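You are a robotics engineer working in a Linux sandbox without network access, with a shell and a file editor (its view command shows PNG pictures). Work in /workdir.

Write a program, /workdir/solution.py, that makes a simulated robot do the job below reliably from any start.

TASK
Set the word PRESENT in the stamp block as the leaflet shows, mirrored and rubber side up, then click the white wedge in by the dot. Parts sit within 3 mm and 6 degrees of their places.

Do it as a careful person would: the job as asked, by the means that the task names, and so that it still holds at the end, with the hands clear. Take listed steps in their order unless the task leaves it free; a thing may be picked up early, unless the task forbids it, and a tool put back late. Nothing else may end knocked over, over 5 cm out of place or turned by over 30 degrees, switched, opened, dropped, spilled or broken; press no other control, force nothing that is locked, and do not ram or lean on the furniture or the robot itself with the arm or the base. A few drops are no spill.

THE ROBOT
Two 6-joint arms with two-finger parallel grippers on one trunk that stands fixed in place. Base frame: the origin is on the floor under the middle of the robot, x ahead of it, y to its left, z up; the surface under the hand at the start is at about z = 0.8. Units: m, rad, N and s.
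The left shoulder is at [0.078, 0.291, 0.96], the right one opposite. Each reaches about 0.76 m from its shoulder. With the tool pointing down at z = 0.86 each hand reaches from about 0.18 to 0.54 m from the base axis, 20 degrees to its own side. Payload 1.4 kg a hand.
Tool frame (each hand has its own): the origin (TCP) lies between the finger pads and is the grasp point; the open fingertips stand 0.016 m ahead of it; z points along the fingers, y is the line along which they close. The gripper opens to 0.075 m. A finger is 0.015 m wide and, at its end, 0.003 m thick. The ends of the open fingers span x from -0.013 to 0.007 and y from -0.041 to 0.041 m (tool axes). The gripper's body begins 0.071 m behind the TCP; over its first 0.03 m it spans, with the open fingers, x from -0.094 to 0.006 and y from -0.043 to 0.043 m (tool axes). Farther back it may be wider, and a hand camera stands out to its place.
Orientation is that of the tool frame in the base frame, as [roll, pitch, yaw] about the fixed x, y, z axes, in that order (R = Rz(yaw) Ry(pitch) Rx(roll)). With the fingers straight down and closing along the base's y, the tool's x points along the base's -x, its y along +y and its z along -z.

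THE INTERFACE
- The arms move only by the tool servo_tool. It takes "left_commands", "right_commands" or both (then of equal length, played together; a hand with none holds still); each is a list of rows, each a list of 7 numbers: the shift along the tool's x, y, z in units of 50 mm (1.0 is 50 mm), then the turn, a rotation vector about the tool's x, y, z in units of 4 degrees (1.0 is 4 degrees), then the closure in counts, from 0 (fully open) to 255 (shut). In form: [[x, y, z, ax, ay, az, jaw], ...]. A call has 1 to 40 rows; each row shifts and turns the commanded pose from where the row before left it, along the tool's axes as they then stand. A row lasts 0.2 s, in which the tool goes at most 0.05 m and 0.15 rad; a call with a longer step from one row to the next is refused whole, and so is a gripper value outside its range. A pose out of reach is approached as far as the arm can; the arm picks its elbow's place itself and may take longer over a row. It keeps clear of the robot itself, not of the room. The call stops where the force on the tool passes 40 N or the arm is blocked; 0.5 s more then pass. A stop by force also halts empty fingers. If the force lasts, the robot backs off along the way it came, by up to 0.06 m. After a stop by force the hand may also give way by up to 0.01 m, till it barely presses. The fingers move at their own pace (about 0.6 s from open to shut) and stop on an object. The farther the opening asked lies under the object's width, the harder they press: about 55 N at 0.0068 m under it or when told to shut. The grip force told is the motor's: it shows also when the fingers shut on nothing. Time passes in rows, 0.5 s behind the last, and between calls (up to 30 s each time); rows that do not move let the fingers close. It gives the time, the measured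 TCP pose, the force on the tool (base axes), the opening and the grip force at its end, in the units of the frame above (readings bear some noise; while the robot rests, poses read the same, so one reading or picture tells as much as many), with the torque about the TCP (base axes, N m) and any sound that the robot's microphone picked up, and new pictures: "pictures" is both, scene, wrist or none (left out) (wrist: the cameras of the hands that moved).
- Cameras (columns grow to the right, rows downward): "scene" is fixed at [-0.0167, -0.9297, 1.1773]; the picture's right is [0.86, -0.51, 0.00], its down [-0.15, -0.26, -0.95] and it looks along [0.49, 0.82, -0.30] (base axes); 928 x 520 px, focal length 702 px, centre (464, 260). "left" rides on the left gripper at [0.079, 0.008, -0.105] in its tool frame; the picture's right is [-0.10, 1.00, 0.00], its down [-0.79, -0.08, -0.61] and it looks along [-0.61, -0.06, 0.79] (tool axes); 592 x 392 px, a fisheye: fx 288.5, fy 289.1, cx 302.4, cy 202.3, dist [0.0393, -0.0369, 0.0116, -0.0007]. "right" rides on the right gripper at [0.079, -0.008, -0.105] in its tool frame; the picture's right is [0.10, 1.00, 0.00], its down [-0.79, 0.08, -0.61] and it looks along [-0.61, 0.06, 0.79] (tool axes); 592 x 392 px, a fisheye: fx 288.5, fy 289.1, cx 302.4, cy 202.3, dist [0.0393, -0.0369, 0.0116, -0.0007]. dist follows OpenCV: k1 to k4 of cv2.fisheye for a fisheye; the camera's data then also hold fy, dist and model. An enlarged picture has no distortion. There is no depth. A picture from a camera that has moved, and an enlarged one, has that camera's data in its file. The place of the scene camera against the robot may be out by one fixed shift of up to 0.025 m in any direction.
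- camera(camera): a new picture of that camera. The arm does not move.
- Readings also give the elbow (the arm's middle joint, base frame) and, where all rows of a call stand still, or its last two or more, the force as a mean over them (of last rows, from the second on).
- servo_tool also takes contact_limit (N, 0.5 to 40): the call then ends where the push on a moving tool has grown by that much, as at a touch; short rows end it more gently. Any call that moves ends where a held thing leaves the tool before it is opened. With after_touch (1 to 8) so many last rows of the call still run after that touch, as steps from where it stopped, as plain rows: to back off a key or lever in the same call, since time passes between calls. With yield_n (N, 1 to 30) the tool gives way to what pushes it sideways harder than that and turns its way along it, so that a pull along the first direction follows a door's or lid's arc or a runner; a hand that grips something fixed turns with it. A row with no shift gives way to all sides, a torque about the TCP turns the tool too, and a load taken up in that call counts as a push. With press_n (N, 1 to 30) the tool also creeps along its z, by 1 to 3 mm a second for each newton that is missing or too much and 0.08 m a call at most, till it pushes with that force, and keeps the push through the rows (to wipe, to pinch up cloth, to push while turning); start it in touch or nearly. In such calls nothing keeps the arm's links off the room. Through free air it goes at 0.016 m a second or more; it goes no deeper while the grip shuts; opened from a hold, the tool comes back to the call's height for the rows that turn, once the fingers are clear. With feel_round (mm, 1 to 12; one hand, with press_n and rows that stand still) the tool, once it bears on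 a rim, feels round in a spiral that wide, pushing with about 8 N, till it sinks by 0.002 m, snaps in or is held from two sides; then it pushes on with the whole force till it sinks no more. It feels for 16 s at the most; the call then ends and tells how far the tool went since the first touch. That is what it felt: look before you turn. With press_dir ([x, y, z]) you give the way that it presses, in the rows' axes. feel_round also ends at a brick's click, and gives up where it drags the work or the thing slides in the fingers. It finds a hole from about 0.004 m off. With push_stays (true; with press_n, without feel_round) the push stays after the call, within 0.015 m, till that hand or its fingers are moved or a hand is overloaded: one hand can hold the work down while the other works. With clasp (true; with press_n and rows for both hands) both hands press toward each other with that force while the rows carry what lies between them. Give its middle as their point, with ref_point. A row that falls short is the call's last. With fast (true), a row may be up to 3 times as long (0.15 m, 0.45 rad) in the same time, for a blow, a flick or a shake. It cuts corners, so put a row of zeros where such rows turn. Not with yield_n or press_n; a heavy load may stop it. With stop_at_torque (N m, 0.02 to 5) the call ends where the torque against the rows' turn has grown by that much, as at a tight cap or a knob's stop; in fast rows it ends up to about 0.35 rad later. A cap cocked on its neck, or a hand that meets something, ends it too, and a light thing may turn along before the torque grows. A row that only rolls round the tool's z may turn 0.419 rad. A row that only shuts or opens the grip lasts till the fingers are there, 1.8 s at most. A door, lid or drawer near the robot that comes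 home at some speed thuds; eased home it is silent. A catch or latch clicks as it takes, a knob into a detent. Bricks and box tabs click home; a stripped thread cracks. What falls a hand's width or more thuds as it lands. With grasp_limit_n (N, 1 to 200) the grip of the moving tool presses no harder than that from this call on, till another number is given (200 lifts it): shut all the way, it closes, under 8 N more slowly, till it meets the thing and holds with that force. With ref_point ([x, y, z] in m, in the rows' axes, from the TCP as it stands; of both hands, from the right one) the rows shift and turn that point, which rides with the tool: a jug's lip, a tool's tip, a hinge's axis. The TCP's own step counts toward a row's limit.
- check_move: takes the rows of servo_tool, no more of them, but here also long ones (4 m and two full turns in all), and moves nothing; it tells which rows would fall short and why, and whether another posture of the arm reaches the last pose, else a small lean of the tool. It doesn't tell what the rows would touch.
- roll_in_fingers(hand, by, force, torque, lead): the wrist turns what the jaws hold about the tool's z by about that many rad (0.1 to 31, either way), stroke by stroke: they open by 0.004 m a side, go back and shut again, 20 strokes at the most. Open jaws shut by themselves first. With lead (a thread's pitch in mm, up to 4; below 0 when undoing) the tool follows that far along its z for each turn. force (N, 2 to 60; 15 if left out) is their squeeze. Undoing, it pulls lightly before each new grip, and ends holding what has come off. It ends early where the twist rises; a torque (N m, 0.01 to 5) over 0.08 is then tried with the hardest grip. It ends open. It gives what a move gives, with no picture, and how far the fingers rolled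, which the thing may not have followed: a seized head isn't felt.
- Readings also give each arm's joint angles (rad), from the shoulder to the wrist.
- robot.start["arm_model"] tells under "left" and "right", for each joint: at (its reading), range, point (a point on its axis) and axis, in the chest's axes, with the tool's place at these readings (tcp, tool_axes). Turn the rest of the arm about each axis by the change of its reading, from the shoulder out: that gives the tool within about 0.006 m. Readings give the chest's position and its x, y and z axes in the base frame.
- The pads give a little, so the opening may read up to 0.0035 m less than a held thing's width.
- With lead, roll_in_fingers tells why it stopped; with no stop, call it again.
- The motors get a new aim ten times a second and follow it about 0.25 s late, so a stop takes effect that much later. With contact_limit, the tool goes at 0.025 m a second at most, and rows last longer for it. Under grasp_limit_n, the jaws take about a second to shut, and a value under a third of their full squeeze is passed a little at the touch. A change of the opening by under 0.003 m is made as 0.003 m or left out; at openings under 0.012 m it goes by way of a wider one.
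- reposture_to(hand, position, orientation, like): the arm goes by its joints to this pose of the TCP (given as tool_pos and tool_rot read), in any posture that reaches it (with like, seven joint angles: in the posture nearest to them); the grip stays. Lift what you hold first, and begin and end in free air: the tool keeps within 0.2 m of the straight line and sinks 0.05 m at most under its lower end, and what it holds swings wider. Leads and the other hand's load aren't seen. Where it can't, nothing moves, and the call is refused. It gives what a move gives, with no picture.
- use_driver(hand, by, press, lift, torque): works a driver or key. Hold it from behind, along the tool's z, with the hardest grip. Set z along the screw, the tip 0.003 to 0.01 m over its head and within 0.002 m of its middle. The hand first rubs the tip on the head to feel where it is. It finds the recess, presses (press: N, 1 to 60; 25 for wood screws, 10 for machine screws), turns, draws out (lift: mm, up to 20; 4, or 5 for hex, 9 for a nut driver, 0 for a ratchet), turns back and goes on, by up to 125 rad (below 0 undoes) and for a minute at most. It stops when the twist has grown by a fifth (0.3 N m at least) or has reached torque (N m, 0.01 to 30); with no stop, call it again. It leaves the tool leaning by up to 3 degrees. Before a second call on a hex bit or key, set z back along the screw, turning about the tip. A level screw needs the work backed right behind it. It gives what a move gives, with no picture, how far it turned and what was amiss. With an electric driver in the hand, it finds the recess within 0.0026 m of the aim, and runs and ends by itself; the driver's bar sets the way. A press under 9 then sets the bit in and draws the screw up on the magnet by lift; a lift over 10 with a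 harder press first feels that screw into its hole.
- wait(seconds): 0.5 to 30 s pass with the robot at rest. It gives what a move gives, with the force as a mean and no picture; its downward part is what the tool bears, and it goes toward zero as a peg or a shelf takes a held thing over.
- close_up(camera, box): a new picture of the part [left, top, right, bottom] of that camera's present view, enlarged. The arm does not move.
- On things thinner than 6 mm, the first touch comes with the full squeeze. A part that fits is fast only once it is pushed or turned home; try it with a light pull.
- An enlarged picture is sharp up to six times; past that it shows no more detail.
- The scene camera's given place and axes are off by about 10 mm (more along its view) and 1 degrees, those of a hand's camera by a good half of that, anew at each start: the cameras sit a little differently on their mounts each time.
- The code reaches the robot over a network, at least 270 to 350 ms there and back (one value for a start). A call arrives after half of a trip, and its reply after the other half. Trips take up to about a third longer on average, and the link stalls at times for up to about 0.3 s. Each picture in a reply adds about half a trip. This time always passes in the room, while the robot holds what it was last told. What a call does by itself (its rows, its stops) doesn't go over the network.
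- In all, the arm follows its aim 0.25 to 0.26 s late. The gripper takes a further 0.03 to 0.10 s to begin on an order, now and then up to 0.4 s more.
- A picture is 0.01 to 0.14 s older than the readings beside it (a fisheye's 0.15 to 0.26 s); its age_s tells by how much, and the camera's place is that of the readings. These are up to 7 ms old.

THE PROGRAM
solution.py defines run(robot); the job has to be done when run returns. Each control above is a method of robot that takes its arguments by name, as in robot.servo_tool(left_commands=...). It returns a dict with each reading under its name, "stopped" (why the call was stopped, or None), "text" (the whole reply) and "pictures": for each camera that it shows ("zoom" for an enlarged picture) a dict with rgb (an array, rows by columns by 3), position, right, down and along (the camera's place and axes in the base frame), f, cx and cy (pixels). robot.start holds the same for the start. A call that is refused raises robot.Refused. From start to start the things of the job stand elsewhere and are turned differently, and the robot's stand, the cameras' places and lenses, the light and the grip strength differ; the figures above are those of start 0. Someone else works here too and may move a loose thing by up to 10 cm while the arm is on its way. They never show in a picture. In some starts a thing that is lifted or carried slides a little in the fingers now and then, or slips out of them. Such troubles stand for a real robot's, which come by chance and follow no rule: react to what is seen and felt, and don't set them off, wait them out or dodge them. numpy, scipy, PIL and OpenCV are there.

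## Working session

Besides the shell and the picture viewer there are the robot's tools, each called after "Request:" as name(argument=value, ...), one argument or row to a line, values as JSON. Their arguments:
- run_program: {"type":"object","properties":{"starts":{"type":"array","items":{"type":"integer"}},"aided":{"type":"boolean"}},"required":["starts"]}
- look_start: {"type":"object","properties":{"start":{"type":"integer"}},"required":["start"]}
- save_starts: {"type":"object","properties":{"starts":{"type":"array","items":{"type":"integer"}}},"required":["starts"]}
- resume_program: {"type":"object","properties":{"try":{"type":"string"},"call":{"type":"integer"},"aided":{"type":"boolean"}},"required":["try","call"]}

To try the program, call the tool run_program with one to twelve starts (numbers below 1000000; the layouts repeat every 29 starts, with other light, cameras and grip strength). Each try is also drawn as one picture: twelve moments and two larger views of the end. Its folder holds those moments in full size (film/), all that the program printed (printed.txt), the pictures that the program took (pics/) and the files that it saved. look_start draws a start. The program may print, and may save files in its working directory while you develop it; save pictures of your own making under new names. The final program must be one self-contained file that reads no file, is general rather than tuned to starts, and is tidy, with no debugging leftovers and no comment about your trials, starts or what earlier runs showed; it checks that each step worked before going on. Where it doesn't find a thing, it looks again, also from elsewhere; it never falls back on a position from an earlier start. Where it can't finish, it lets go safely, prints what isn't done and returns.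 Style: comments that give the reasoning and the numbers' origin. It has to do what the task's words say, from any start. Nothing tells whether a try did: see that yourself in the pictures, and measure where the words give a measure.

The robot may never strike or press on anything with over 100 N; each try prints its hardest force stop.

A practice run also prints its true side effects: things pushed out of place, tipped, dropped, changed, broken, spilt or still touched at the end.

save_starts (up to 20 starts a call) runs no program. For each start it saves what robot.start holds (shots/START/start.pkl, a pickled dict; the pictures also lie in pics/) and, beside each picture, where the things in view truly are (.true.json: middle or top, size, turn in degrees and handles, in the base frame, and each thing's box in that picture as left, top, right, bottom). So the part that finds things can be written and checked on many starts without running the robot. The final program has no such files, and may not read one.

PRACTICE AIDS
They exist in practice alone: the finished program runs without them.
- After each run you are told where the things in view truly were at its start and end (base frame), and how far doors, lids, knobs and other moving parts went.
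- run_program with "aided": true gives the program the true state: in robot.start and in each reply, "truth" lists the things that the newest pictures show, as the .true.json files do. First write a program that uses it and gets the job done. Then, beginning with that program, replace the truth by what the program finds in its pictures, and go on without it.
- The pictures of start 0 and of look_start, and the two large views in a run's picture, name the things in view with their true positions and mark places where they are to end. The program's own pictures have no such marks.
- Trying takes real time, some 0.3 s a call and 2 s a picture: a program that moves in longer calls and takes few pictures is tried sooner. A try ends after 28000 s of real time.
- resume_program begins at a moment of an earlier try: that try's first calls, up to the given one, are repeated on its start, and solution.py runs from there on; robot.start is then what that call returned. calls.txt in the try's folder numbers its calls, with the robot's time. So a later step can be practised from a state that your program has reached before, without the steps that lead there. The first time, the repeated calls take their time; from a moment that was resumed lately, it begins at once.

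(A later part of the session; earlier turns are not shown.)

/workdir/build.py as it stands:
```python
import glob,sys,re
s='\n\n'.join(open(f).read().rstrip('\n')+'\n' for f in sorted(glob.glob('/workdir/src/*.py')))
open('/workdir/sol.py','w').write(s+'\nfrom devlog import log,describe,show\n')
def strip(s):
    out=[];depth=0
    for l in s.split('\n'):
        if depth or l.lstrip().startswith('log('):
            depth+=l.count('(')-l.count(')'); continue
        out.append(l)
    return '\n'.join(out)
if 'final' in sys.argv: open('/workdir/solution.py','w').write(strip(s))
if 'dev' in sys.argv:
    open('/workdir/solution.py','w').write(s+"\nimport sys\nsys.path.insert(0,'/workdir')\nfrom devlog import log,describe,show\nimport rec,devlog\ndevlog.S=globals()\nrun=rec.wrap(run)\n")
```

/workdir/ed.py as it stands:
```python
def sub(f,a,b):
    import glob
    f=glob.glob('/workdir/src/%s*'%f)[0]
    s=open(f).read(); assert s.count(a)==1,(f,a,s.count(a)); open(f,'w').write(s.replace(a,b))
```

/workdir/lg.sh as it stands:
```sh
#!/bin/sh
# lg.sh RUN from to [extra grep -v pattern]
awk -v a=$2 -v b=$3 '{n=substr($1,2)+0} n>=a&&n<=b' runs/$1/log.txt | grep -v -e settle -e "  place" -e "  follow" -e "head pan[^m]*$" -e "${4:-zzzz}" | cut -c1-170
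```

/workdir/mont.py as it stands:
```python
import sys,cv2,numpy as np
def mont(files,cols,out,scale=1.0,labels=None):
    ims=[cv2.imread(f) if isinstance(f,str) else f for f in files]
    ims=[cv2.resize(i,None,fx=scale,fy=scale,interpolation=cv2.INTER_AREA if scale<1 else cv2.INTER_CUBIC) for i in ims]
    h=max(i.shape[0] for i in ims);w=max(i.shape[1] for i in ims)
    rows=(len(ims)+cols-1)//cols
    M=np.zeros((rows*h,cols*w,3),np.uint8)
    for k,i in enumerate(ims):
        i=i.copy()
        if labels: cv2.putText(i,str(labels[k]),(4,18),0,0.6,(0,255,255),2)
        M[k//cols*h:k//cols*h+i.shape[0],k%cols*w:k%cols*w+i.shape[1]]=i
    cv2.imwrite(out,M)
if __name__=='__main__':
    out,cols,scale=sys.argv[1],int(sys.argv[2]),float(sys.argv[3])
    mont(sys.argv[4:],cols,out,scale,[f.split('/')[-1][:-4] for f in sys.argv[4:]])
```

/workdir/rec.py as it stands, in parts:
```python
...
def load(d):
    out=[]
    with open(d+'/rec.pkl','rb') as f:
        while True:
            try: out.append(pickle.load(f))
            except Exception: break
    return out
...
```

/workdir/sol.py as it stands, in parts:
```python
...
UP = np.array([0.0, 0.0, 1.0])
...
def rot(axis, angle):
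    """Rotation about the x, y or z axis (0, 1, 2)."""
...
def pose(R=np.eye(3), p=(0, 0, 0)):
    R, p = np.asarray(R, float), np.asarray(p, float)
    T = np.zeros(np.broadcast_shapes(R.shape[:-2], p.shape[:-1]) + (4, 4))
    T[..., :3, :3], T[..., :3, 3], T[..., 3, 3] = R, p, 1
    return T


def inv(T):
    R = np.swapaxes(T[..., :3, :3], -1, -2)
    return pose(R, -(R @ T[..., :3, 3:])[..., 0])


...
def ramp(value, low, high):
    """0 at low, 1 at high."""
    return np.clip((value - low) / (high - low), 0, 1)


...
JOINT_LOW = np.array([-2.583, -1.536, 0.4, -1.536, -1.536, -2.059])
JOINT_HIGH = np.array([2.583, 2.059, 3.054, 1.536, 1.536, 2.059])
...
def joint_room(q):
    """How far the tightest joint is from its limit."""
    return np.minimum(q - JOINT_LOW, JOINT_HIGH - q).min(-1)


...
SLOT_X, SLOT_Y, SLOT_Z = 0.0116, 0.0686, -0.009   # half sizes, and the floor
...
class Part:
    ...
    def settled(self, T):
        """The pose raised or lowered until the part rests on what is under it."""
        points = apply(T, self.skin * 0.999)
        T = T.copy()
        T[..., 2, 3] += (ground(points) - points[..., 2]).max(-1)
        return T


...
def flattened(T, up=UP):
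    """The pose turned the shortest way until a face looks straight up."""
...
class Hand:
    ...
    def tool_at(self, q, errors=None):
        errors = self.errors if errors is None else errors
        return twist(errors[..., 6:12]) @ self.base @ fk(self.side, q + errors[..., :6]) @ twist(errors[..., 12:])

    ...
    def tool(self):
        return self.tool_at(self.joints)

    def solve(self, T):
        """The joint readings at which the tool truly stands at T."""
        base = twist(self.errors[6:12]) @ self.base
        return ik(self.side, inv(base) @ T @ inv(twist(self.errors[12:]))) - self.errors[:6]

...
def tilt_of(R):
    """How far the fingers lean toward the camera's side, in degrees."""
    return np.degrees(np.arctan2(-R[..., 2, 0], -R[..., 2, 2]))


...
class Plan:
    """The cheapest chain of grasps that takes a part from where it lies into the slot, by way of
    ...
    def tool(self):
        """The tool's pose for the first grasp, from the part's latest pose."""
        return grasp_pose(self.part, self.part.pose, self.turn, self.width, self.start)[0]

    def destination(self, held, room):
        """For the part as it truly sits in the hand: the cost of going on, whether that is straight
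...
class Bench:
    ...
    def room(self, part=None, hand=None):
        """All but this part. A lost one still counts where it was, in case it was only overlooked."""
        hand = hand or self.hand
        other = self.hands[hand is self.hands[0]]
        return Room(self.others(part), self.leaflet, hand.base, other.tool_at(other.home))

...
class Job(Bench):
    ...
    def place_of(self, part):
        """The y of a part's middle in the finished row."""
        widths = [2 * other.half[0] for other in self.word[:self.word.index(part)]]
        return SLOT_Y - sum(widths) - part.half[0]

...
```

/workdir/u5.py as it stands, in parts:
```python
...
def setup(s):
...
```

View /workdir/m1.png

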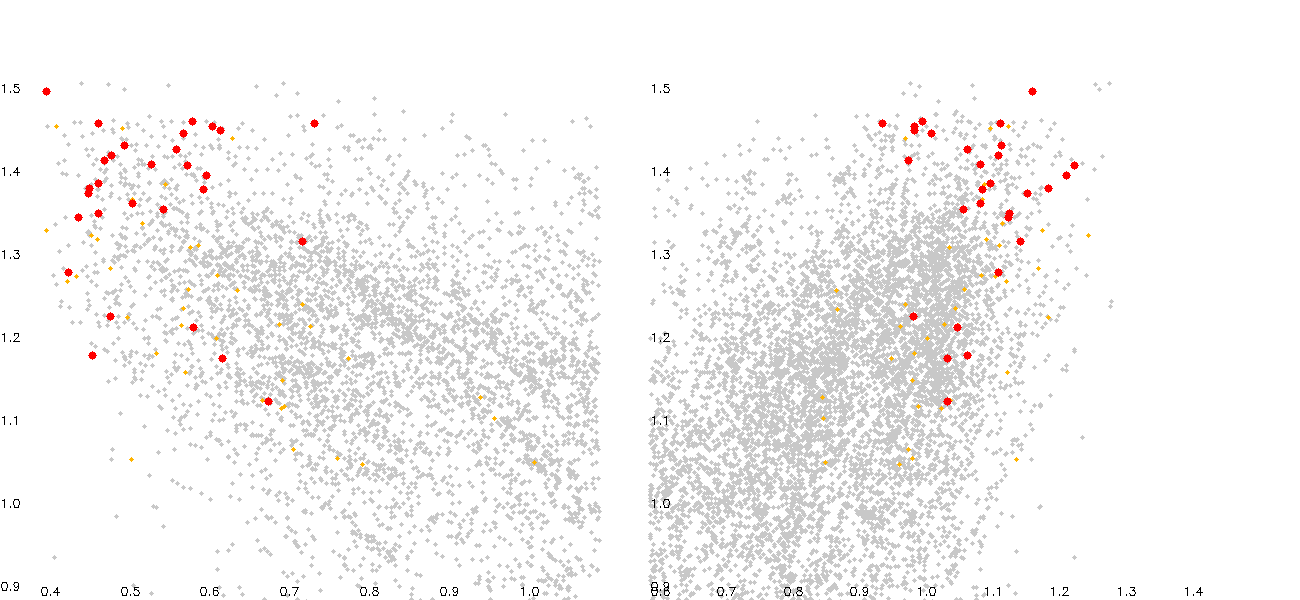

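```bash
cd /workdir && cat > j5.py <<'EOF'
import pickle,numpy as np
F=[f for f in pickle.load(open('follows.pkl','rb')) if f[5] and f[6]]
bad=sorted({(f[0],f[2]) for f in F if f[3][1:4].sum()<-40 and f[3][3]<-35})
for run,side in bad:
    print(run,side)
    for f in F:
        if f[0]==run and f[2]==side and f[4][4]-f[3][3]/1e3>1.33: print('   ',f[1],'err',f[3][1:4],'q',f[4][[0,1,3,4,5,6]].round(2),'tool',f[8].round(2),'***' if f[3][3]<-35 else '')
EOF
python3 j5.py | cut -c1-130 | head -90
```

```text
015_start38 left
    2 err [-0. -8.  5.] q [-0.15 -0.28  1.84  1.44  1.55 -0.15] tool [0.24 0.33 1.03] 
    5 err [-0. -5.  2.] q [-0.15 -0.28  1.84  1.44  1.55 -0.15] tool [0.24 0.33 1.03] 
    16 err [ -7.  40. -85.] q [0.8  0.98 0.52 1.33 1.58 0.27] tool [ 0.41 -0.07  0.94] ***
    18 err [-2. -2. 24.] q [-0.14 -0.28  1.85  1.46  1.55 -0.15] tool [0.23 0.33 1.03] 
    72 err [-8.  0.  0.] q [-0.15 -0.29  1.85  1.43  1.55 -0.15] tool [0.24 0.33 1.03] 
    125 err [ 17. -30. -76.] q [0.67 1.11 0.48 1.29 1.6  0.68] tool [ 0.46 -0.05  0.89] ***
    163 err [-11.   7.  -0.] q [-0.14 -0.29  1.86  1.43  1.56 -0.15] tool [0.24 0.33 1.03] 
    319 err [-8. -3.  5.] q [-0.14 -0.29  1.84  1.44  1.56 -0.14] tool [0.24 0.33 1.03] 
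015_start49 left
    2 err [ 1. -5.  2.] q [-0.15 -0.28  1.84  1.44  1.55 -0.14] tool [0.24 0.33 1.03] 
    5 err [-2. -1. -1.] q [-0.16 -0.28  1.85  1.44  1.55 -0.15] tool [0.24 0.33 1.03] 
    15 err [  2.  -4. -64.] q [0.5  1.08 0.57 1.37 0.94 1.55] tool [ 0.46 -0.07  0.95] ***
    17 err [-9. -2. 25.] q [-0.15 -0.29  1.85  1.46  1.55 -0.14] tool [0.23 0.33 1.03] 
    73 err [-14.   9.  -6.] q [-0.15 -0.29  1.86  1.43  1.55 -0.15] tool [0.24 0.33 1.03] 
    174 err [-6. -0. -2.] q [-0.15 -0.28  1.85  1.43  1.55 -0.15] tool [0.24 0.33 1.03] 
    211 err [-11.   5.  -5.] q [-0.15 -0.29  1.85  1.43  1.55 -0.14] tool [0.24 0.33 1.03] 
    263 err [  2. -11.   1.] q [0.87 1.07 0.55 1.4  1.62 0.86] tool [ 0.37 -0.1   0.89] 
    266 err [-7.  9. 15.] q [-0.15 -0.28  1.86  1.45  1.54 -0.15] tool [0.23 0.33 1.03] 
    317 err [ 0. -3. -2.] q [-0.15 -0.28  1.85  1.43  1.55 -0.14] tool [0.24 0.33 1.03] 
    379 err [-7. -2.  4.] q [-0.15 -0.28  1.84  1.44  1.55 -0.15] tool [0.24 0.33 1.03] 
    424 err [-5. -0. -1.] q [0.86 1.04 0.6  1.37 1.61 0.86] tool [ 0.36 -0.1   0.89] 
    427 err [ 1. -6. 23.] q [-0.15 -0.28  1.84  1.46  1.55 -0.14] tool [0.24 0.33 1.03] 
017_start122 left
    2 err [-7.  0.  2.] q [-0.15 -0.28  1.85  1.44  1.55 -0.15] tool [0.24 0.33 1.03] 
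    5 err [ 9.  4. -3.] q [-0.15 -0.27  1.85  1.43  1.56 -0.14] tool [0.24 0.33 1.03] 
    16 err [-7.  2.  3.] q [-0.14 -0.29  1.85  1.44  1.55 -0.15] tool [0.24 0.33 1.03] 
    218 err [-15.   2.  -1.] q [-0.15 -0.29  1.85  1.43  1.55 -0.15] tool [0.24 0.33 1.03] 
    297 err [  2.  -4. -59.] q [0.62 1.07 0.55 1.3  1.64 0.84] tool [ 0.47 -0.02  0.89] ***
    300 err [ -4. -10.  41.] q [-0.14 -0.28  1.84  1.48  1.55 -0.14] tool [0.23 0.33 1.03] 
    361 err [-5. -3.  6.] q [-0.15 -0.28  1.84  1.44  1.55 -0.15] tool [0.24 0.33 1.03] 
023_start212 left
    2 err [-7.  1. -1.] q [-0.15 -0.28  1.85  1.43  1.55 -0.15] tool [0.24 0.33 1.03] 
    5 err [10.  3. -2.] q [-0.15 -0.27  1.85  1.43  1.55 -0.15] tool [0.24 0.33 1.03] 
    16 err [  -7.   21. -132.] q [0.48 1.02 0.6  1.32 1.45 1.8 ] tool [ 0.52 -0.01  0.92] ***
    20 err [  -6.   12. -158.] q [ 0.56  1.12  0.52  1.28  1.44 -1.52] tool [0.54 0.02 0.88] ***
    22 err [ -2. -22.  24.] q [-0.15 -0.28  1.83  1.46  1.56 -0.15] tool [0.24 0.33 1.04] 
    148 err [-6. -1. -1.] q [-0.15 -0.28  1.85  1.43  1.55 -0.15] tool [0.24 0.33 1.03] 
    233 err [-7.  2.  1.] q [-0.15 -0.28  1.85  1.44  1.56 -0.15] tool [0.24 0.33 1.03] 
    299 err [-6.  4. -2.] q [-0.15 -0.28  1.85  1.43  1.56 -0.15] tool [0.24 0.33 1.03] 
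024_start123 right
    4 err [-4. -6.  3.] q [-0.14 -0.28  1.84  1.44  1.55 -0.14] tool [ 0.24 -0.33  1.03] 
    7 err [ 7. -2.  1.] q [-0.15 -0.27  1.84  1.44  1.55 -0.15] tool [ 0.24 -0.33  1.03] 
    25 err [0. 6. 9.] q [0.07 0.74 1.04 1.35 1.59 0.08] tool [ 0.47 -0.27  0.92] 
    96 err [-7.  4.  1.] q [-0.01  1.    0.82  1.44  2.    1.9 ] tool [ 0.54 -0.34  0.86] 
    99 err [ 6. -9.  9.] q [-0.03  0.99  0.87  1.39  2.    1.88] tool [ 0.54 -0.34  0.85] 
    105 err [ -9.  12. -13.] q [-0.04  0.96  0.88  1.38  2.    1.87] tool [ 0.54 -0.35  0.86] 
    175 err [  0.  -3. -41.] q [0.27 1.17 0.4  1.46 1.38 1.86] tool [ 0.56 -0.08  0.89] ***
    227 err [-2. -1. -5.] q [ 0.07  0.9   1.03  1.41  1.69 -0.37] tool [ 0.45 -0.31  0.87] 
    230 err [ 4. -9.  6.] q [ 0.08  0.9   1.07  1.39  1.69 -0.38] tool [ 0.45 -0.31  0.86] 
    235 err [ 5. -6. -2.] q [ 0.08  0.9   1.06  1.41  1.7  -0.38] tool [ 0.44 -0.31  0.86] 
    243 err [-2. -4. -2.] q [0.21 1.03 0.66 1.35 1.3  1.81] tool [ 0.56 -0.11  0.9 ] 
    278 err [ 1.  0. -3.] q [0.2  1.04 0.71 1.33 1.31 1.79] tool [ 0.56 -0.11  0.89] 
    294 err [-8. -2.  2.] q [-0.15 -0.29  1.85  1.44  1.55 -0.14] tool [ 0.24 -0.33  1.03] 
    347 err [  5. -13.   8.] q [0.6  1.12 0.46 1.47 1.62 0.62] tool [ 0.45 -0.01  0.89] 
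    361 err [ 11. -18.   6.] q [ 0.24  1.04  0.62  1.34  1.14 -1.28] tool [ 0.56 -0.15  0.89] 
    374 err [  6. -17.   9.] q [ 0.26  1.08  0.52  1.4   1.15 -1.25] tool [ 0.56 -0.14  0.9 ] 
    377 err [-18.  25. -10.] q [0.44 1.16 0.52 1.39 1.32 1.78] tool [0.51 0.01 0.88] 
    466 err [-2.  5. -5.] q [0.24 1.01 0.71 1.33 1.32 1.85] tool [ 0.55 -0.09  0.9 ] 
    486 err [-3. -4.  2.] q [-0.15 -0.28  1.84  1.44  1.55 -0.16] tool [ 0.24 -0.33  1.03] 
024_start151 right
    4 err [-2.  3. -0.] q [-0.14 -0.28  1.85  1.43  1.55 -0.15] tool [ 0.24 -0.33  1.03] 
    7 err [ 0.  2. -3.] q [-0.15 -0.28  1.85  1.43  1.55 -0.14] tool [ 0.24 -0.33  1.03] 
    15 err [  9.  -4. -12.] q [0.71 0.07 1.54 1.42 1.66 0.71] tool [ 0.26 -0.11  1.03] 
    18 err [-5.  1. 17.] q [-0.15 -0.28  1.85  1.45  1.55 -0.15] tool [ 0.24 -0.33  1.03] 
    20 err [8. 2. 0.] q [ 0.24 -0.25  1.84  1.43  1.6   0.24] tool [ 0.24 -0.25  1.03] 
    22 err [-12.   5.   1.] q [-0.15 -0.29  1.85  1.43  1.55 -0.15] tool [ 0.24 -0.33  1.03] 
    29 err [ 6. -8.  8.] q [0.2  0.79 0.95 1.44 1.43 1.02] tool [ 0.47 -0.16  0.93] 
    115 err [ 5. -5.  2.] q [ 0.27  0.87  1.07  1.36  1.66 -0.2 ] tool [ 0.44 -0.22  0.87] 
    147 err [-14.   9.  -2.] q [-0.14 -0.29  1.86  1.43  1.55 -0.14] tool [ 0.24 -0.33  1.03] 
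    248 err [  3.  -1. -74.] q [0.53 1.01 0.59 1.39 1.58 0.57] tool [ 0.47 -0.03  0.91] ***
    297 err [-14.   2.  -3.] q [-0.14 -0.29  1.85  1.43  1.55 -0.14] tool [ 0.24 -0.33  1.03] 
    346 err [ 3. -8. -3.] q [0.37 1.06 0.61 1.36 1.5  1.98] tool [ 0.55 -0.05  0.89] 
    392 err [ 3. -1.  3.] q [0.77 0.74 0.96 1.44 1.83 1.86] tool [0.39 0.02 0.94] 
    407 err [  6. -15. -20.] q [0.35 1.05 0.54 1.34 1.82 1.16] tool [ 0.56 -0.12  0.91] 
    478 err [-15.   3.   8.] q [-0.14 -0.29  1.85  1.44  1.55 -0.14] tool [ 0.24 -0.33  1.03] 
    483 err [  3. -14.  -8.] q [0.8  0.94 0.52 1.34 1.66 0.31] tool [0.41 0.07 0.96] 
    491 err [  1.  -0. -67.] q [0.52 1.   0.62 1.39 1.58 0.56] tool [ 0.47 -0.04  0.91] ***
    688 err [-12.   3.  13.] q [-0.15 -0.29  1.85  1.45  1.55 -0.15] tool [ 0.24 -0.33  1.03] 
    718 err [-6. -1.  3.] q [-0.14 -0.28  1.85  1.44  1.55 -0.15] tool [ 0.24 -0.33  1.03] 
    796 err [   4.  -10. -106.] q [0.34 1.11 0.46 1.28 1.33 1.97] tool [ 0.58 -0.03  0.92] ***
    825 err [-19.  11.   1.] q [-0.14 -0.3   1.86  1.44  1.55 -0.14] tool [ 0.24 -0.33  1.03] 
    947 err [-15.   4.   6.] q [-0.14 -0.29  1.85  1.44  1.56 -0.13] tool [ 0.24 -0.33  1.03] 
    1011 err [  1. -26. -66.] q [0.53 1.   0.6  1.39 1.58 0.57] tool [ 0.47 -0.03  0.91] ***
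    1014 err [   7.  -20. -139.] q [0.36 1.13 0.47 1.28 1.49 1.97] tool [ 0.59 -0.04  0.9 ] ***
    1023 err [-23.  13.   6.] q [-0.13 -0.3   1.86  1.44  1.56 -0.13] tool [ 0.24 -0.33  1.03] 
025_start151 left
    2 err [-8. -0.  4.] q [-0.14 -0.29  1.85  1.44  1.55 -0.14] tool [0.24 0.33 1.03] 
    5 err [ 8.  9. -3.] q [-0.15 -0.27  1.86  1.43  1.55 -0.15] tool [0.24 0.33 1.03] 
    13 err [ -3.  11. -10.] q [0.82 0.36 1.31 1.33 1.67 0.64] tool [0.3  0.03 1.  ] 
```

```bash
cd /workdir && cat src/8_plan.py && cat u5.py && awk '{n=substr($1,2)+0} n>=328&&n<=339' runs/023_start131/log.txt | cut -c1-150
```

```text
# ---------------------------------------------------------------------------------------------
# Planning grasps
# ---------------------------------------------------------------------------------------------

GRASP_STEP = rad(5)
SPARE_OPENING = 0.016                              # 8 mm beside each finger on the way down
INSERT_DEPTH = 0.007                               # deep enough for the slot to guide a part that is let go
INSERT_GAP = 0.007                                 # to its neighbour: along the slot, pictures may be 3 mm out
# Turns about the closing line, in grasp steps, from which a part let go still falls onto the face
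# that was meant, and their costs. Even the wedge on its narrow foot tips over only at 20 degrees.
ASKEW = [(0, 0.0), (1, 0.3), (-1, 0.3), (2, 0.9), (-2, 0.9)]


class Grasps:
    """All the tool's orientations in a part's frame: the line that it closes along, which way
    round, and its turn about that line. Lines 0 to 2 are the part's axes; further ones serve to
    fetch it by its edges from where no hand can stand square to it."""

    def __init__(self, part, oblique):
        turns, widths = [], []
        for line in [*np.eye(3), *oblique]:
            z = unit(np.cross(line, np.eye(3)[np.abs(line).argmin()]))
            about = Rotation.from_rotvec(np.outer(np.arange(72) * GRASP_STEP, line)).as_matrix()
            turns += [about @ np.c_[np.cross(y, z), y, z] for y in (line, -line)]
            widths.append(np.ptp(part.skin @ line))
        self.turns, self.widths = np.vstack(turns), np.array(widths)
        self.lines = np.repeat(np.arange(len(widths)), 144)


def tilt_of(R):
    """How far the fingers lean toward the camera's side, in degrees."""
    return np.degrees(np.arctan2(-R[..., 2, 0], -R[..., 2, 2]))


def usable(R):
    """Whether the tool may stand so by the table: beyond -40 degrees its heel touches, beyond 55
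    its camera. Nor may its fingers close more steeply than on a part that leans."""
    return (np.abs(tilt_of(R) - 7.5) < 48) & (np.abs(R[..., 2, 1]) < 0.75)


def overhang(part, T, tool):
    """How far the fingers stand out past a part in the slot toward its neighbour, counting them
    as high as that one's body reaches."""
    edges = apply(tool, np.vstack([segment((0.006, 0, 0.0165), (0.007, 0, -0.012), 0.001),
                                   segment((-0.006, 0, 0.0165), (-0.027, 0, -0.012), 0.001)])[:, :3])
    return np.where(edges[..., 2] < 0.013, edges[..., 1], -1).max(-1) - apply(T, part.skin)[..., 1].max(-1)


def catching(tools, width, room):
    """A cost of tool poses whose fingers, shut on a part this wide, would also catch a neighbour
    that the open fingers straddle. The pads give by 2 mm, and 3 mm more allow for error."""
    edges = np.vstack([segment((0.006, 0, 0.016), (0.0075, 0, -0.04), 0.005),
                       segment((-0.006, 0, 0.016), (-0.057, 0, -0.04), 0.005)])[:, :3]
    points = np.vstack([edges + (0, s * (width / 2 - 0.002), 0) for s in (1, -1)])
    return 10 * ramp(room.gaps(apply(tools, points), only_parts=True).min(-1), 0.003, -0.002) ** 2


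def grasp_pose(part, T, turn, width, start=None):
    """The tool's pose, turned as given in the part's frame, that takes a part at T by its top
    11 mm or so; and how far the fingertips then reach below that top. The pads start over the
    part's middle, or at start (part's frame), and are drawn up from there."""
    heights = apply(T, part.skin)[..., 2]
    top, bottom = heights.max(-1), heights.min(-1)
    tips = np.vstack([(TIP + [0, y, 0]) * [1, s, 1] for s in (1, -1) for y in (width / 2, (width + SPARE_OPENING) / 2)])
    tool = T @ pose(turn, turn @ [0.002, 0, -0.01] if start is None else start)
    corners = apply(tool, tips)
    under = np.max([ground(corners + offset) for offset in grid((-0.002, 0.002), (-0.002, 0.002), [0])], 0)
    wanted = bottom + np.clip(top - bottom - 0.011, 0, 0.012)
    # The tips stay 3.5 mm off the ground, or just 2 where a part stands out little from the slot.
    under += np.clip(top[..., None] - under - 0.007, 0.002, 0.0035)
    rise = np.maximum(wanted - corners[..., 2].min(-1), (under - corners[..., 2]).max(-1)).clip(0)
    upward = UP - tool[..., :3, 1] * tool[..., 2:3, 1]             # within the plane between the fingers
    tool[..., :3, 3] += upward * (rise / upward[..., 2])[..., None]
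    # In the slot they keep to the part's free side: its neighbour is as wide, and would catch them.
    across = (ground(T[..., :3, 3]) == SLOT_Z) & (np.abs(tool[..., 0, 1]) > 0.9)
    if across.any():
        tool[..., 1, 3] -= across * np.clip(overhang(part, T, tool) + 0.001, 0, 0.005)
    return tool, top - corners[..., 2].min(-1) - rise


def grasp_costs(hand, part, grasps, poses, room):
    """The cost of each grasp for a part at each of the poses."""
    R = poses[:, None, :3, :3] @ grasps.turns
    costs = np.full(R.shape[:2], np.inf)
    for line, width in enumerate(grasps.widths):
        which, grasp = np.nonzero(usable(R) & (grasps.lines == line))
        if len(which):
            tools, depth = grasp_pose(part, poses[which], grasps.turns[grasp], width)
            blind = hidden((tools @ hand.mount)[:, :3, 3], poses[which, :3, 3], [room.sheet], 0.004)
            strain = hand.strain(tools, room, width + SPARE_OPENING)
            strain[np.isfinite(strain)] += catching(tools[np.isfinite(strain)], width, room)
            costs[which, grasp] = (strain + 1.5 * blind
                                   + np.where(depth > 0.0035, 2.5 * ramp(depth, 0.01, 0.0035) ** 2, np.inf)
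                                   + 0.3 * ramp(np.abs(tilt_of(tools[:, :3, :3])), 15, 50) ** 2
                                   + 4 * np.abs(tools[:, 2, 1]) + 0.5 * (line == 2) + 1.5 * (line > 2))
    return costs


def slot_poses(part, y):
    """The part's poses in the slot: letter upright as seen from the robot, and for a part that is
    alike either way also half turned."""
    yaws = rad([-90, 90][:1 + part.symmetric])
    return pose(rot(2, yaws), (0, y, part.half[2] - INSERT_DEPTH))


def glare_cost(hand, part):
    """A dazzled camera makes out the stamps less well, and the white wedge hardly at all."""
    return hand.dazzled * (1.5 if part.colour else 5)


def insertion_strain(hand, part, goal, tools, room):
    """The camera must see the slot from above, so leaning toward it costs; as does each millimetre
    by which the fingers would meet the row before the part does."""
    return (hand.strain(tools, room, 2 * PART_Y + SPARE_OPENING, 0.035) + 3.5 * ramp(tilt_of(tools[:, :3, :3]), 15, 50)
            + 600 * overhang(part, goal, tools).clip(0) + glare_cost(hand, part))


def free_places(room, count=7):
    """Well-spread places on the board with the most room round them."""
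    points = grid(np.arange(-0.11, 0.051, 0.01), np.arange(-0.2, 0.201, 0.01), [BOARD_Z])
    ring = np.vstack([[0, 0, 0]] + [rot(2, np.arange(12) * np.pi / 6) @ [r, 0, 0] for r in (0.012, 0.026, 0.04, 0.055)])
    blocked = room.gaps(points[:, None] + ring + 0.006 * UP) < 0.004
    radius = np.where(blocked, norm(ring, axis=1), 0.07).min(1) + 0.01 * (1 - blocked.mean(1))
    places = []
    while len(places) < count and radius.max() > 0.025:
        places.append(points[radius.argmax()])
        radius[norm(points - places[-1], axis=1) < 0.055] = 0
    return np.array(places).reshape(-1, 3)


def repeats(tried, hand, turns, angle=22):
    """How many of the failed tries each of these orientations of a hand would about repeat."""
    cosines = [(np.einsum("gij,ij->g", turns, R) - 1) / 2 for other, R in tried if other is hand]
    return sum((cosine > np.cos(rad(angle)) for cosine in cosines), np.zeros(len(turns)))


class Plan:
    """The cheapest chain of grasps that takes a part from where it lies into the slot, by way of
    set-downs on free places of the board where one grasp does not do."""

    def __init__(self, hands, part, y, rooms):
        self.part, self.goals = part, slot_poses(part, y)
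        level = rot(2, rad(np.arange(0, 180, 15)))[..., 0] @ part.pose[:3, :3]
        level = level[np.abs(level).max(1) < 0.98]
        grasps = Grasps(part, level)
        costs = [grasp_costs(hand, part, grasps, part.pose[None], room) for hand, room in zip(hands, rooms)]
        costs = np.reshape(costs, (len(hands), -1, 144)).min((0, 2))[3:]
        grasps = Grasps(part, level[np.argsort(costs)[:4]])        # the four best oblique lines are enough
        faces = [np.eye(3)]
        if part.pose[2, 2] < 0.8:                  # it needs turning over, maybe in two goes
            faces += [rot(axis, s * np.pi / 2) for axis in ((1, 0) if part.colour else (1,)) for s in (1, -1)]
        if part.pose[2, 2] < -0.5:
            faces.append(rot(0, np.pi))
        turns = (rot(2, rad(np.arange(0, 360, 30)))[:, None] @ faces).reshape(-1, 3, 3)
        self.stops = part.settled(pose(turns, free_places(rooms[0])[:, None]).reshape(-1, 4, 4))

        take, put, insert = [], [], []
        for hand, room in zip(hands, rooms):
            costs = grasp_costs(hand, part, grasps, np.concatenate([self.stops, part.pose[None]]), room)
            take.append(costs + glare_cost(hand, part))
            by_turn = costs[:-1].reshape(len(self.stops), -1, 72)
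            put.append(np.min([np.roll(by_turn, k, 2) + extra for k, extra in ASKEW], 0).reshape(costs[:-1].shape))
            insert.append(np.full((len(self.goals), len(grasps.turns)), np.inf))
            ok = usable(grasps.turns) & (grasps.lines == 1)
            for goal, costs in zip(self.goals, insert[-1]):
                tools, _ = grasp_pose(part, goal, grasps.turns[ok], 2 * PART_Y)
                costs[ok] = insertion_strain(hand, part, goal, tools, room)
        take, put, by_goal = np.hstack(take), np.hstack(put), np.hstack(insert)
        insert = by_goal.min(0)

        # Each grasp costs 2. onward: the cost of going on with a grasp once the part is held in it.
        onward = insert
        for _ in range(4):
            self.remaining = 2 + (take[:-1] + onward).min(1)
            onward = np.minimum(insert, (put + self.remaining[:, None]).min(0))
        total = take[-1] + onward

        turns = part.pose[:3, :3] @ grasps.turns
        total += 1.5 * np.concatenate([repeats(part.tried, hand, turns) for hand in hands])
        for _ in range(20):                        # the cheapest grasp to which a way leads
            best = total.argmin()
            if not np.isfinite(total[best]):
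                break
            which, grasp = divmod(best, len(grasps.turns))
            self.hand, self.turn, self.square = hands[which], grasps.turns[grasp], grasps.lines[grasp] < 3
            self.width = grasps.widths[grasps.lines[grasp]]
            # The fingers must also sit right on the part for the way that it will stand next.
            after = (self.goals[by_goal[:, best].argmin()] if onward[best] == insert[best]
                     else self.stops[(put[:, best] + self.remaining).argmin()])
            self.start = (inv(after) @ grasp_pose(part, after, self.turn, self.width)[0])[:3, 3]
            hand, opening = self.hand, self.width + SPARE_OPENING
            self.approach = hand.way_out(self.tool(), 0.03, rooms[which], opening)
            if hand.route(hand.solve(pose(p=self.approach) @ self.tool()), rooms[which], opening, 0.006):
                log("plan", part.name, "%.2f" % total[best], hand.side, self.turn[:, 1], "tilt %.0f" % tilt_of(self.tool()[:3, :3]), self.approach * 1e3)
                return
            total[np.concatenate([repeats([(hand, turns[grasp])], other, turns, 12) for other in hands]) > 0] = np.inf
        raise Setback(f"no grasp reaches the {part.name}")

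    def tool(self):
        """The tool's pose for the first grasp, from the part's latest pose."""
        return grasp_pose(self.part, self.part.pose, self.turn, self.width, self.start)[0]

    def destination(self, held, room):
        """For the part as it truly sits in the hand: the cost of going on, whether that is straight
        into the slot, and the pose to bring it to."""
        direct = [np.inf]
        if abs(held[1, 1]) > 0.97:                 # held by the faces that meet the slot's walls
            direct = insertion_strain(self.hand, self.part, self.goals, self.goals @ inv(held), room)
        # The next grasp would not come out just as planned either, so this one is let off a little.
        options = [(np.min(direct) - 1, True, self.goals[np.argmin(direct)])]
        for k, extra in ASKEW:
            turned = inv(held)[:3, :3] @ rot(1, k * GRASP_STEP) @ held[:3, :3]
            poses = self.part.settled(self.stops @ pose(turned))
            tools = poses @ inv(held)
            ok = np.flatnonzero(usable(tools[:, :3, :3]) & np.isfinite(self.remaining))
            if len(ok):
                costs = (self.hand.strain(tools[ok], room, self.width + 0.012) + catching(tools[ok], self.width, room)
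                         + extra + self.remaining[ok])
                options.append((costs.min(), False, poses[ok[costs.argmin()]]))
        return min(options, key=lambda option: option[0])
import pickle,time,sys,data,glob
from sol import *
import sol as _S
import sol
from devlog import *
class R: pass
LAST=[0]
def _l(*a): LAST[0]=a
_S.log=_l
def poses_of(part,t,B):
    c=np.array(t['centre'])-B; out=[]
    tilt=rad(t['tilt']); h=t['foot_top_z'][1]-t['foot_top_z'][0]
    for ax,sg in product((0,1),(1,-1)):
        T=pose(rot(2,rad(t['yaw']))@rot(ax,sg*tilt),c); z=apply(T,part.skin)[:,2]
        out.append((abs(np.ptp(z)-h)+abs(part.settled(T)[2,3]-c[2]),T))
    return part.settled(min(out,key=lambda p:p[0])[1])
def setup(s):
    st=pickle.load(open(f'shots/{s}/start.pkl','rb')); r=R(); r.start=st; J=Job(r); B=data.block(s); TR=data.truth(s)
    for h in J.hands: h.base=pose(p=-B); h.joints=h.home
    L=[t for t in TR if 'leaflet' in t['name']]
    J.leaflet=pose(rot(2,rad(L[0]['yaw']+90)),np.r_[(np.array(L[0]['centre'])-B)[:2],TABLE_Z]) if L else pose(rot(2,rad(2 if s==2 else -1)),(-.003,-.487 if s==2 else -.48,TABLE_Z))
    TR.sort(key=lambda t:t['centre'][1])
    for p in J.parts:
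        tt=[t for t in TR if t['name'].startswith(p.colour+' letter' if p.colour else 'locking')]
        if tt: p.pose=poses_of(p,tt[0],B); p.lost=False; TR.remove(tt[0])
    return J,B
if __name__=='__main__':
  for s in (list(map(int,sys.argv[1:])) or range(29)):
    J,B=setup(s); out=[]; t0=time.time()
    for p in J.word:
        if p.pose is None: out.append(p.name+'?'); continue
        y=J.place_of(p); seq=''
        for k in range(5):
            try: P=Plan(J.hands,p,y-(.007 if p.colour else .0006),[J.room(p,h) for h in J.hands])
            except Setback: seq+='!'; c0=99; break
            if k==0: c0=float(LAST[0][2])
            if not P.hand.route(P.hand.solve(pose(p=P.approach)@P.tool()),J.room(hand=P.hand),P.width+SPARE_OPENING,.015): seq+='~'
            if abs(P.approach[0])+abs(P.approach[1])>.008: seq+='/'
            h=P.hand; T=P.tool(); g=h.clearances(h.solve(T),J.room(p,h),P.width+SPARE_OPENING).min()
            held=inv(T)@p.pose; c,direct,D=P.destination(held,J.room(p,h))
            seq+='%s%+d>%+d'%(h.side[0]+'D'*(not P.square)+('[%.0f]'%(g*1e3) if g<.002 else ''),tilt_of(T[:3,:3]),tilt_of((D@inv(held))[:3,:3]))
            if direct: break
            p.pose=p.settled(flattened(D))
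        p.pose=pose(rot(2,-np.pi/2),(0,y,SLOT_Z+p.half[2]))
        out+=['%s %.1f %s'%(p.name[0],c0,seq)]*int(c0>2.9 or '[' in seq or '~' in seq or '/' in seq or not p.colour)
    print(s,B[:2],' | '.join(out),'%.0fs'%(time.time()-t0),flush=True)
[328 541] seat P 0.74 expected 0.74 True (0.3 -45.1 3.1) yaw -90 tilt 0 ERR [ 0.3 -1.1  1.1] dyaw -0 ttilt 0 
[329 550]   follow [  0.  15. -25.  15.  -1.   1.] [  4. -11.   2.   5.  -1.   6.] True True
[330 550]   place left  share 0.82  [ 1.8 -0.8 -0.3  3.6  5.7  2. ]
[331 550] inspect wedge left 0.77 rival 0.52 (29.8 -131.8 -13.9) yaw -86 tilt 0 ERR [-0.2  0.2  0.1] dyaw -0 ttilt 0 
[331 550] plan wedge 0.87 left [0. 1. 0.] tilt 20 [ 0.035  0.002 30.   ]
[332 558]   follow [  2.  36. -89.  36.  -2.   2.] [  4. -13.   4.   2.  -1.   6.] True True
[333 558]   place left  share 0.96  [-4.9  1.5  0.8  3.8  0.7  4.1]
[334 558] check wedge 0.80 1.5 (30.3 -132.9 -13.2) yaw -87 tilt 1 ERR [ 0.3 -0.9  0.8] dyaw -1 ttilt 0 
[335 561]   follow [   2.   94. -419.   83.    4.    4.] [  4. -15.   6.   0.  -0.   6.] True True
[336 566]   follow [-2.  3. -2.  9. -6. -2.] [  4. -18.   9.  -2.  -1.   5.] True True
[337 566]   place left  share 0.92  [ 1.4 -1.8  0.7  0.9  3.3  1.4]
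[338 566] check wedge 0.83 0.8 (29.9 -133.2 -13.7) yaw -86 tilt 1 ERR [-0.1 -1.2  0.3] dyaw -0 ttilt 0 
[338 566]   settle [-0.8 -2.3  0.3]
[339 569]   follow [  4.   9. -17.   8.   0.  -1.] [  4. -18.   9.  -3.   0.   6.] True True
[339 569]   settle [ 1.6  0.5 -0.2]
```

```bash
cd /workdir && cat > p2.py <<'EOF'
from ed import sub
sub('1','''def attitude(yaw, tilt):''','''def overbent(q):
    """By how much the wrist pitch may be past its stop. As measured, that can come at 1.26 rad
    already when the elbow is nearly straight, and the tool then lands centimetres off."""
    return (q[..., 3] - np.interp(q[..., 2], (0.62, 0.85), (1.26, JOINT_HIGH[3]))).clip(0)


def attitude(yaw, tilt):''')
sub('7','''        q = self.solve(T)
        slack = np.minimum(joint_room(q), joint_room(self.solve(pose(p=lift * UP) @ T)))
''','''        q, risen = self.solve(T), self.solve(pose(p=lift * UP) @ T)
        slack = np.minimum(joint_room(q), joint_room(risen))
''')
sub('7','''        return cost + ramp(slack, 0.2, 0.05) ** 2
''','''        return cost + ramp(slack, 0.2, 0.05) ** 2 + 12 * (overbent(q) + overbent(risen))
''')
sub('7','''            moved = self.solve(pose(p=shift) @ self.tool_at(q))
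            return np.clip(moved if moved[2] > 0.3 else q, JOINT_LOW + 0.03, JOINT_HIGH - 0.03)
''','''            moved = self.solve(pose(p=shift) @ self.tool_at(q))
            moved = np.clip(moved if moved[2] > 0.3 else q, JOINT_LOW + 0.03, JOINT_HIGH - 0.03)
            moved[3] -= overbent(moved)
            return moved
''')
sub('9','''                cost += 3 * (reach / distance - 1) + 6 * hand.dazzled
''','''                cost += 3 * (reach / distance - 1) + 6 * hand.dazzled + 25 * overbent(q[ok])
''')
EOF
cp -r src src_027 && python3 p2.py && python3 build.py && cat > u10.py <<'EOF'
import sys,importlib
mod=importlib.import_module(sys.argv[1]); sys.modules['sol']=mod
from u5 import *
def ob(q): return float((q[3]-np.interp(q[2],(.62,.85),(1.26,1.536))).clip(0))
tot=0;ng=0;nb=0
for s in (list(map(int,sys.argv[2:])) or range(29)):
    J,B=setup(s); out=[]
    for p in J.word:
        if p.pose is None: continue
        y=J.place_of(p); seq=''; worst=0
        for k in range(5):
            try: P=Plan(J.hands,p,y-(.007 if p.colour else .0006),[J.room(p,h) for h in J.hands])
            except Setback: seq+='!'; worst=9; break
            h=P.hand; T=P.tool(); held=inv(T)@p.pose; c,direct,D=P.destination(held,J.room(p,h)); ng+=1
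            e=[max(ob(h.solve(A)),ob(h.solve(pose(p=.03*UP)@A))) for A in (T,D@inv(held))]; worst=max(worst,*e); nb+=sum(x>.04 for x in e)
            seq+=' %s%+d>%+d(%.2f %.2f)'%(h.side[0]+'D'*(not P.square),tilt_of(T[:3,:3]),tilt_of((D@inv(held))[:3,:3]),*e)
            if direct: break
            p.pose=p.settled(flattened(D))
        p.pose=pose(rot(2,-np.pi/2),(0,y,SLOT_Z+p.half[2]))
        if worst>.04: out.append(p.name[0]+seq)
    if out: print(s,' | '.join(out),flush=True)
print('grasps',ng,'overbent poses',nb)
EOF
export OMP_NUM_THREADS=1 OPENBLAS_NUM_THREADS=1; (python3 u10.py sol_027 > h1_0.txt 2>&1 &); python3 u10.py sol > h1_1.txt 2>&1; while pgrep -f u10.py >/dev/null; do sleep 3; done; cut -c1-260 h1_0.txt; echo; cut -c1-260 h1_1.txt
```

```text
0 E l+14>+14(0.00 0.08) | E l+15>+15(0.00 0.00) l+20>+20(0.00 0.06)
1 N r+19>+19(0.00 0.04) | E r+14>+14(0.00 0.12) | P r+14>+14(0.08 0.00)
7 T r+0>+0(0.00 0.00) r-20>-20(0.00 0.06) | R r+25>+25(0.00 0.13)
8 E l+14>+14(0.00 0.05)
9 E l+14>+14(0.00 0.08) | E l+20>+20(0.00 0.06)
12 T l+14>+14(0.06 0.00)
18 E l+14>+14(0.00 0.08) | E l+9>+9(0.00 0.00) l+19>+20(0.00 0.06)
21 E l+14>+14(0.00 0.05)
22 E l-29>+55(0.28 0.00) l+14>+14(0.00 0.00)
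26 E l+14>+14(0.00 0.08) | E l+20>+20(0.00 0.06)
28 E l+5>+5(0.03 0.05)
grasps 352 overbent poses 18

grasps 353 overbent poses 0
```

```bash
cd /workdir && ./lg.sh 027_start351 165 230 | cut -c1-140 | head -30; echo; ./lg.sh 027_start355 62 85 | cut -c1-140; echo; ./lg.sh 027_start349 282 300 | cut -c1-140; echo;  ./lg.sh 027_start350 378 400 | cut -c1-140; python3 mont.py m1.png 4 1 runs/027_start351/dbg/0179.jpg runs/027_start351/dbg/0198.jpg runs/027_start355/dbg/0074.jpg runs/027_start349/dbg/0292.jpg
```

```text
[166 313] inspect S right 0.86 rival 0.86 (-119.4 -252.8 -25.3) yaw 125 tilt 90 ERR [-0.4  1.2  0.7] dyaw 169 ttilt 90 
[169 316] inspect S right 0.88 rival 0.88 (-119.5 -252.7 -25.2) yaw -63 tilt 90 ERR [-0.5  1.3  0.8] dyaw -19 ttilt 90 
[172 325] inspect S right 0.87 rival 0.87 (-118.2 -252.1 -25.7) yaw -112 tilt 90 ERR [0.8 1.9 0.3] dyaw -68 ttilt 90 
[172 325] plan S 5.79 right [ 0. -1.  0.] tilt 40 [-0.049 -0.026 30.   ]
[175 337] check S 0.84 1.5 (-118.7 -253.4 -25.2) yaw 6 tilt 90 ERR [0.3 0.6 0.8] dyaw 50 ttilt 90 
[179 342] check S 0.47 0.9 (-118.6 -252.8 -24.5) yaw -26 tilt 90 ERR [0.4 1.2 1.5] dyaw 18 ttilt 90 
[179 342] SETBACK the S is not as it was
[184 354] inspect S right 0.88 rival 0.88 (-119.4 -252.9 -25.2) yaw -60 tilt 90 ERR [-0.4  1.1  0.8] dyaw -16 ttilt 90 
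[187 357] inspect S right 0.88 rival 0.88 (-119.4 -252.9 -25.2) yaw -60 tilt 90 ERR [-0.4  1.1  0.8] dyaw -16 ttilt 90 
[190 366] inspect S right 0.84 rival 0.84 (-118.3 -252.1 -25.7) yaw 72 tilt 90 ERR [0.7 1.9 0.3] dyaw 116 ttilt 90 
[190 366] plan S 5.78 left [0. 1. 0.] tilt 40 [-0.046 -0.025 30.   ]
[194 380] check S 0.80 1.5 (-118.8 -253.3 -25.3) yaw 117 tilt 91 ERR [0.2 0.7 0.7] dyaw 161 ttilt 90 
[198 384] check S 0.44 0.5 (-118.6 -253.6 -25.0) yaw 112 tilt 91 ERR [0.4 0.4 1. ] dyaw 156 ttilt 90 
[198 384] SETBACK the S is not as it was
[204 402] inspect S right 0.85 rival 0.85 (-119.7 -252.5 -23.8) yaw 124 tilt 96 ERR [-0.7  1.5  2.2] dyaw 168 ttilt 90 
[207 406] inspect S right 0.85 rival 0.85 (-120.5 -250.6 -23.5) yaw 120 tilt 97 ERR [-1.5  3.4  2.5] dyaw 164 ttilt 90 
[210 415] inspect S right 0.82 rival 0.82 (-118.3 -252.2 -25.7) yaw -125 tilt 90 ERR [0.7 1.8 0.3] dyaw -81 ttilt 90 
[210 415] plan S 5.80 right [0. 1. 0.] tilt -30 [-0.056 -0.03  30.   ]
[213 426] check S 0.88 2.0 (-119.5 -253.1 -24.6) yaw -95 tilt 90 ERR [-0.5  0.9  1.4] dyaw -51 ttilt 90 
[217 430] check S 0.86 0.6 (-119.2 -253.0 -24.2) yaw -83 tilt 91 ERR [-0.2  1.   1.8] dyaw -39 ttilt 90 
[219 434] grip S 20.9 of 22.0 56.9
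[222 436] load S 0.70 [-0.   0.  -0.2] -2.0 (-117.3 -251.9 5.8) yaw -100 tilt 91 ERR [0.7 0.1 0.8] dyaw 38 ttilt 90 
[222 436] destination 5.05 False (-110.0 -80.0 -16.5) yaw 91 tilt 90 tilt -30
[225 445] load S 0.72 [ 0.   0.  -0.1] -3.0 (-109.4 -80.4 4.9) yaw 144 tilt 91 ERR [ 0.6  0.6 -0.1] dyaw -87 ttilt 90 
[230 454]   adopt S 0.74 (-111.2 -80.1 -16.5) yaw 161 tilt 90 ERR [-0.2  0.9  0.5] dyaw 47 ttilt 90

[62 109] inspect T right 0.71 rival 0.55 (0.5 37.5 0.1) yaw 124 tilt 90 ERR [ 0.5 -1.5  1.1] dyaw 16 ttilt 90 
[65 116] inspect T right 0.54 rival 0.54 (-4.0 41.8 12.9) yaw -94 tilt 40 ERR [-4.   2.8 13.9] dyaw 158 ttilt 90 
[68 123] inspect T right 0.75 rival 0.71 (0.5 37.7 -0.0) yaw 131 tilt 90 ERR [ 0.5 -1.3  1. ] dyaw 23 ttilt 90 
[70 131]   adopt A 0.69 (-90.0 190.3 -12.1) yaw -81 tilt 0 ERR [-0.   0.3 -0.1] dyaw -3 ttilt 0
[71 131] inspect T right 0.74 rival 0.70 (0.5 37.7 -0.0) yaw 131 tilt 90 ERR [ 0.5 -1.3  1. ] dyaw 23 ttilt 90 
[71 131] plan T 3.71 right [ 0. -1.  0.] tilt 55 [ 0.017  0.    30.   ]
[73 142]   adopt L 0.74 (-92.7 -1.1 -12.2) yaw -97 tilt 0 ERR [-0.7 -1.1 -0.2] dyaw -2 ttilt 0
[74 142] check T 0.47 1.1 (-0.1 37.3 -0.6) yaw -153 tilt 90 ERR [-0.1 -1.7  0.4] dyaw 99 ttilt 90 
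[74 142] SETBACK the T is not as it was
[77 146] inspect T right 0.57 rival 0.57 (-2.4 49.0 5.8) yaw 5 tilt 39 ERR [-2.4 10.   6.8] dyaw -103 ttilt 90 
[80 154] inspect T right 0.72 rival 0.69 (0.5 37.7 0.1) yaw 77 tilt 90 ERR [ 0.5 -1.3  1.1] dyaw -31 ttilt 90 
[83 162] inspect T right 0.72 rival 0.68 (0.5 37.7 0.1) yaw 77 tilt 90 ERR [ 0.5 -1.3  1.1] dyaw -31 ttilt 90 

[282 498] slid 0.007 lag 3.6 z -5.7 [-4.3, -3.2, -1.2]
[286 502] seat P 0.91 expected 0.91 True (-0.4 -45.9 3.1) yaw -89 tilt 0 ERR [-0.4  0.1  1.1] dyaw 0 ttilt 0 
[289 508] inspect wedge right 0.74 rival 0.62 (91.8 -150.4 -22.6) yaw 178 tilt 180 ERR [-0.2 -4.4  0.4] dyaw -180 ttilt 180 
[289 508] plan wedge 4.08 right [0. 1. 0.] tilt 50 [ 0.004  0.122 30.   ]
[292 517] check wedge 0.42 7.1 (92.9 -146.0 -17.2) yaw 177 tilt 180 ERR [ 0.9 -0.   5.8] dyaw 179 ttilt 180 
[292 517] SETBACK the wedge is not as it was
[295 524] inspect wedge right 0.71 rival 0.59 (91.8 -145.8 -22.6) yaw -2 tilt 180 ERR [-0.2  0.2  0.4] dyaw 0 ttilt 180 
[295 524] plan wedge 5.56 right [ 0. -1.  0.] tilt 50 [ 0.002  0.08  30.   ]
[298 534] check wedge 0.62 1.1 (92.6 -146.0 -22.2) yaw -2 tilt 180 ERR [ 0.6 -0.   0.8] dyaw -0 ttilt 180 

[380 630] inspect wedge right 0.49 rival 0.45 (84.6 -150.6 -17.0) yaw -116 tilt 51 ERR [-0.4 -3.6  4. ] dyaw -116 ttilt 104 
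[383 637] inspect wedge right 0.66 rival 0.46 (85.2 -146.3 -20.6) yaw 2 tilt 105 ERR [0.2 0.7 0.4] dyaw 2 ttilt 104 
[383 637] plan wedge 5.96 right [0. 0. 1.] tilt 37 [-3.693 12.603 30.   ]
[386 645] check wedge 0.63 1.4 (86.1 -147.2 -20.6) yaw 1 tilt 104 ERR [ 1.1 -0.2  0.4] dyaw 1 ttilt 104 
[390 650] check wedge 0.56 1.2 (86.0 -148.0 -20.4) yaw -0 tilt 104 ERR [ 1.  -1.   0.6] dyaw -0 ttilt 104 
[393 655] grip wedge 0.0 of 20.5 45.4
[393 655] SETBACK the grip on the wedge missed
[398 663] inspect wedge right 0.76 rival 0.51 (88.8 -147.1 -25.9) yaw 30 tilt 90 ERR [ 0.8 -0.1  0.1] dyaw -178 ttilt 90 
[398 663] plan wedge 6.70 right [0.    0.88  0.475] tilt 20 [ 0.  0. 30.]
```

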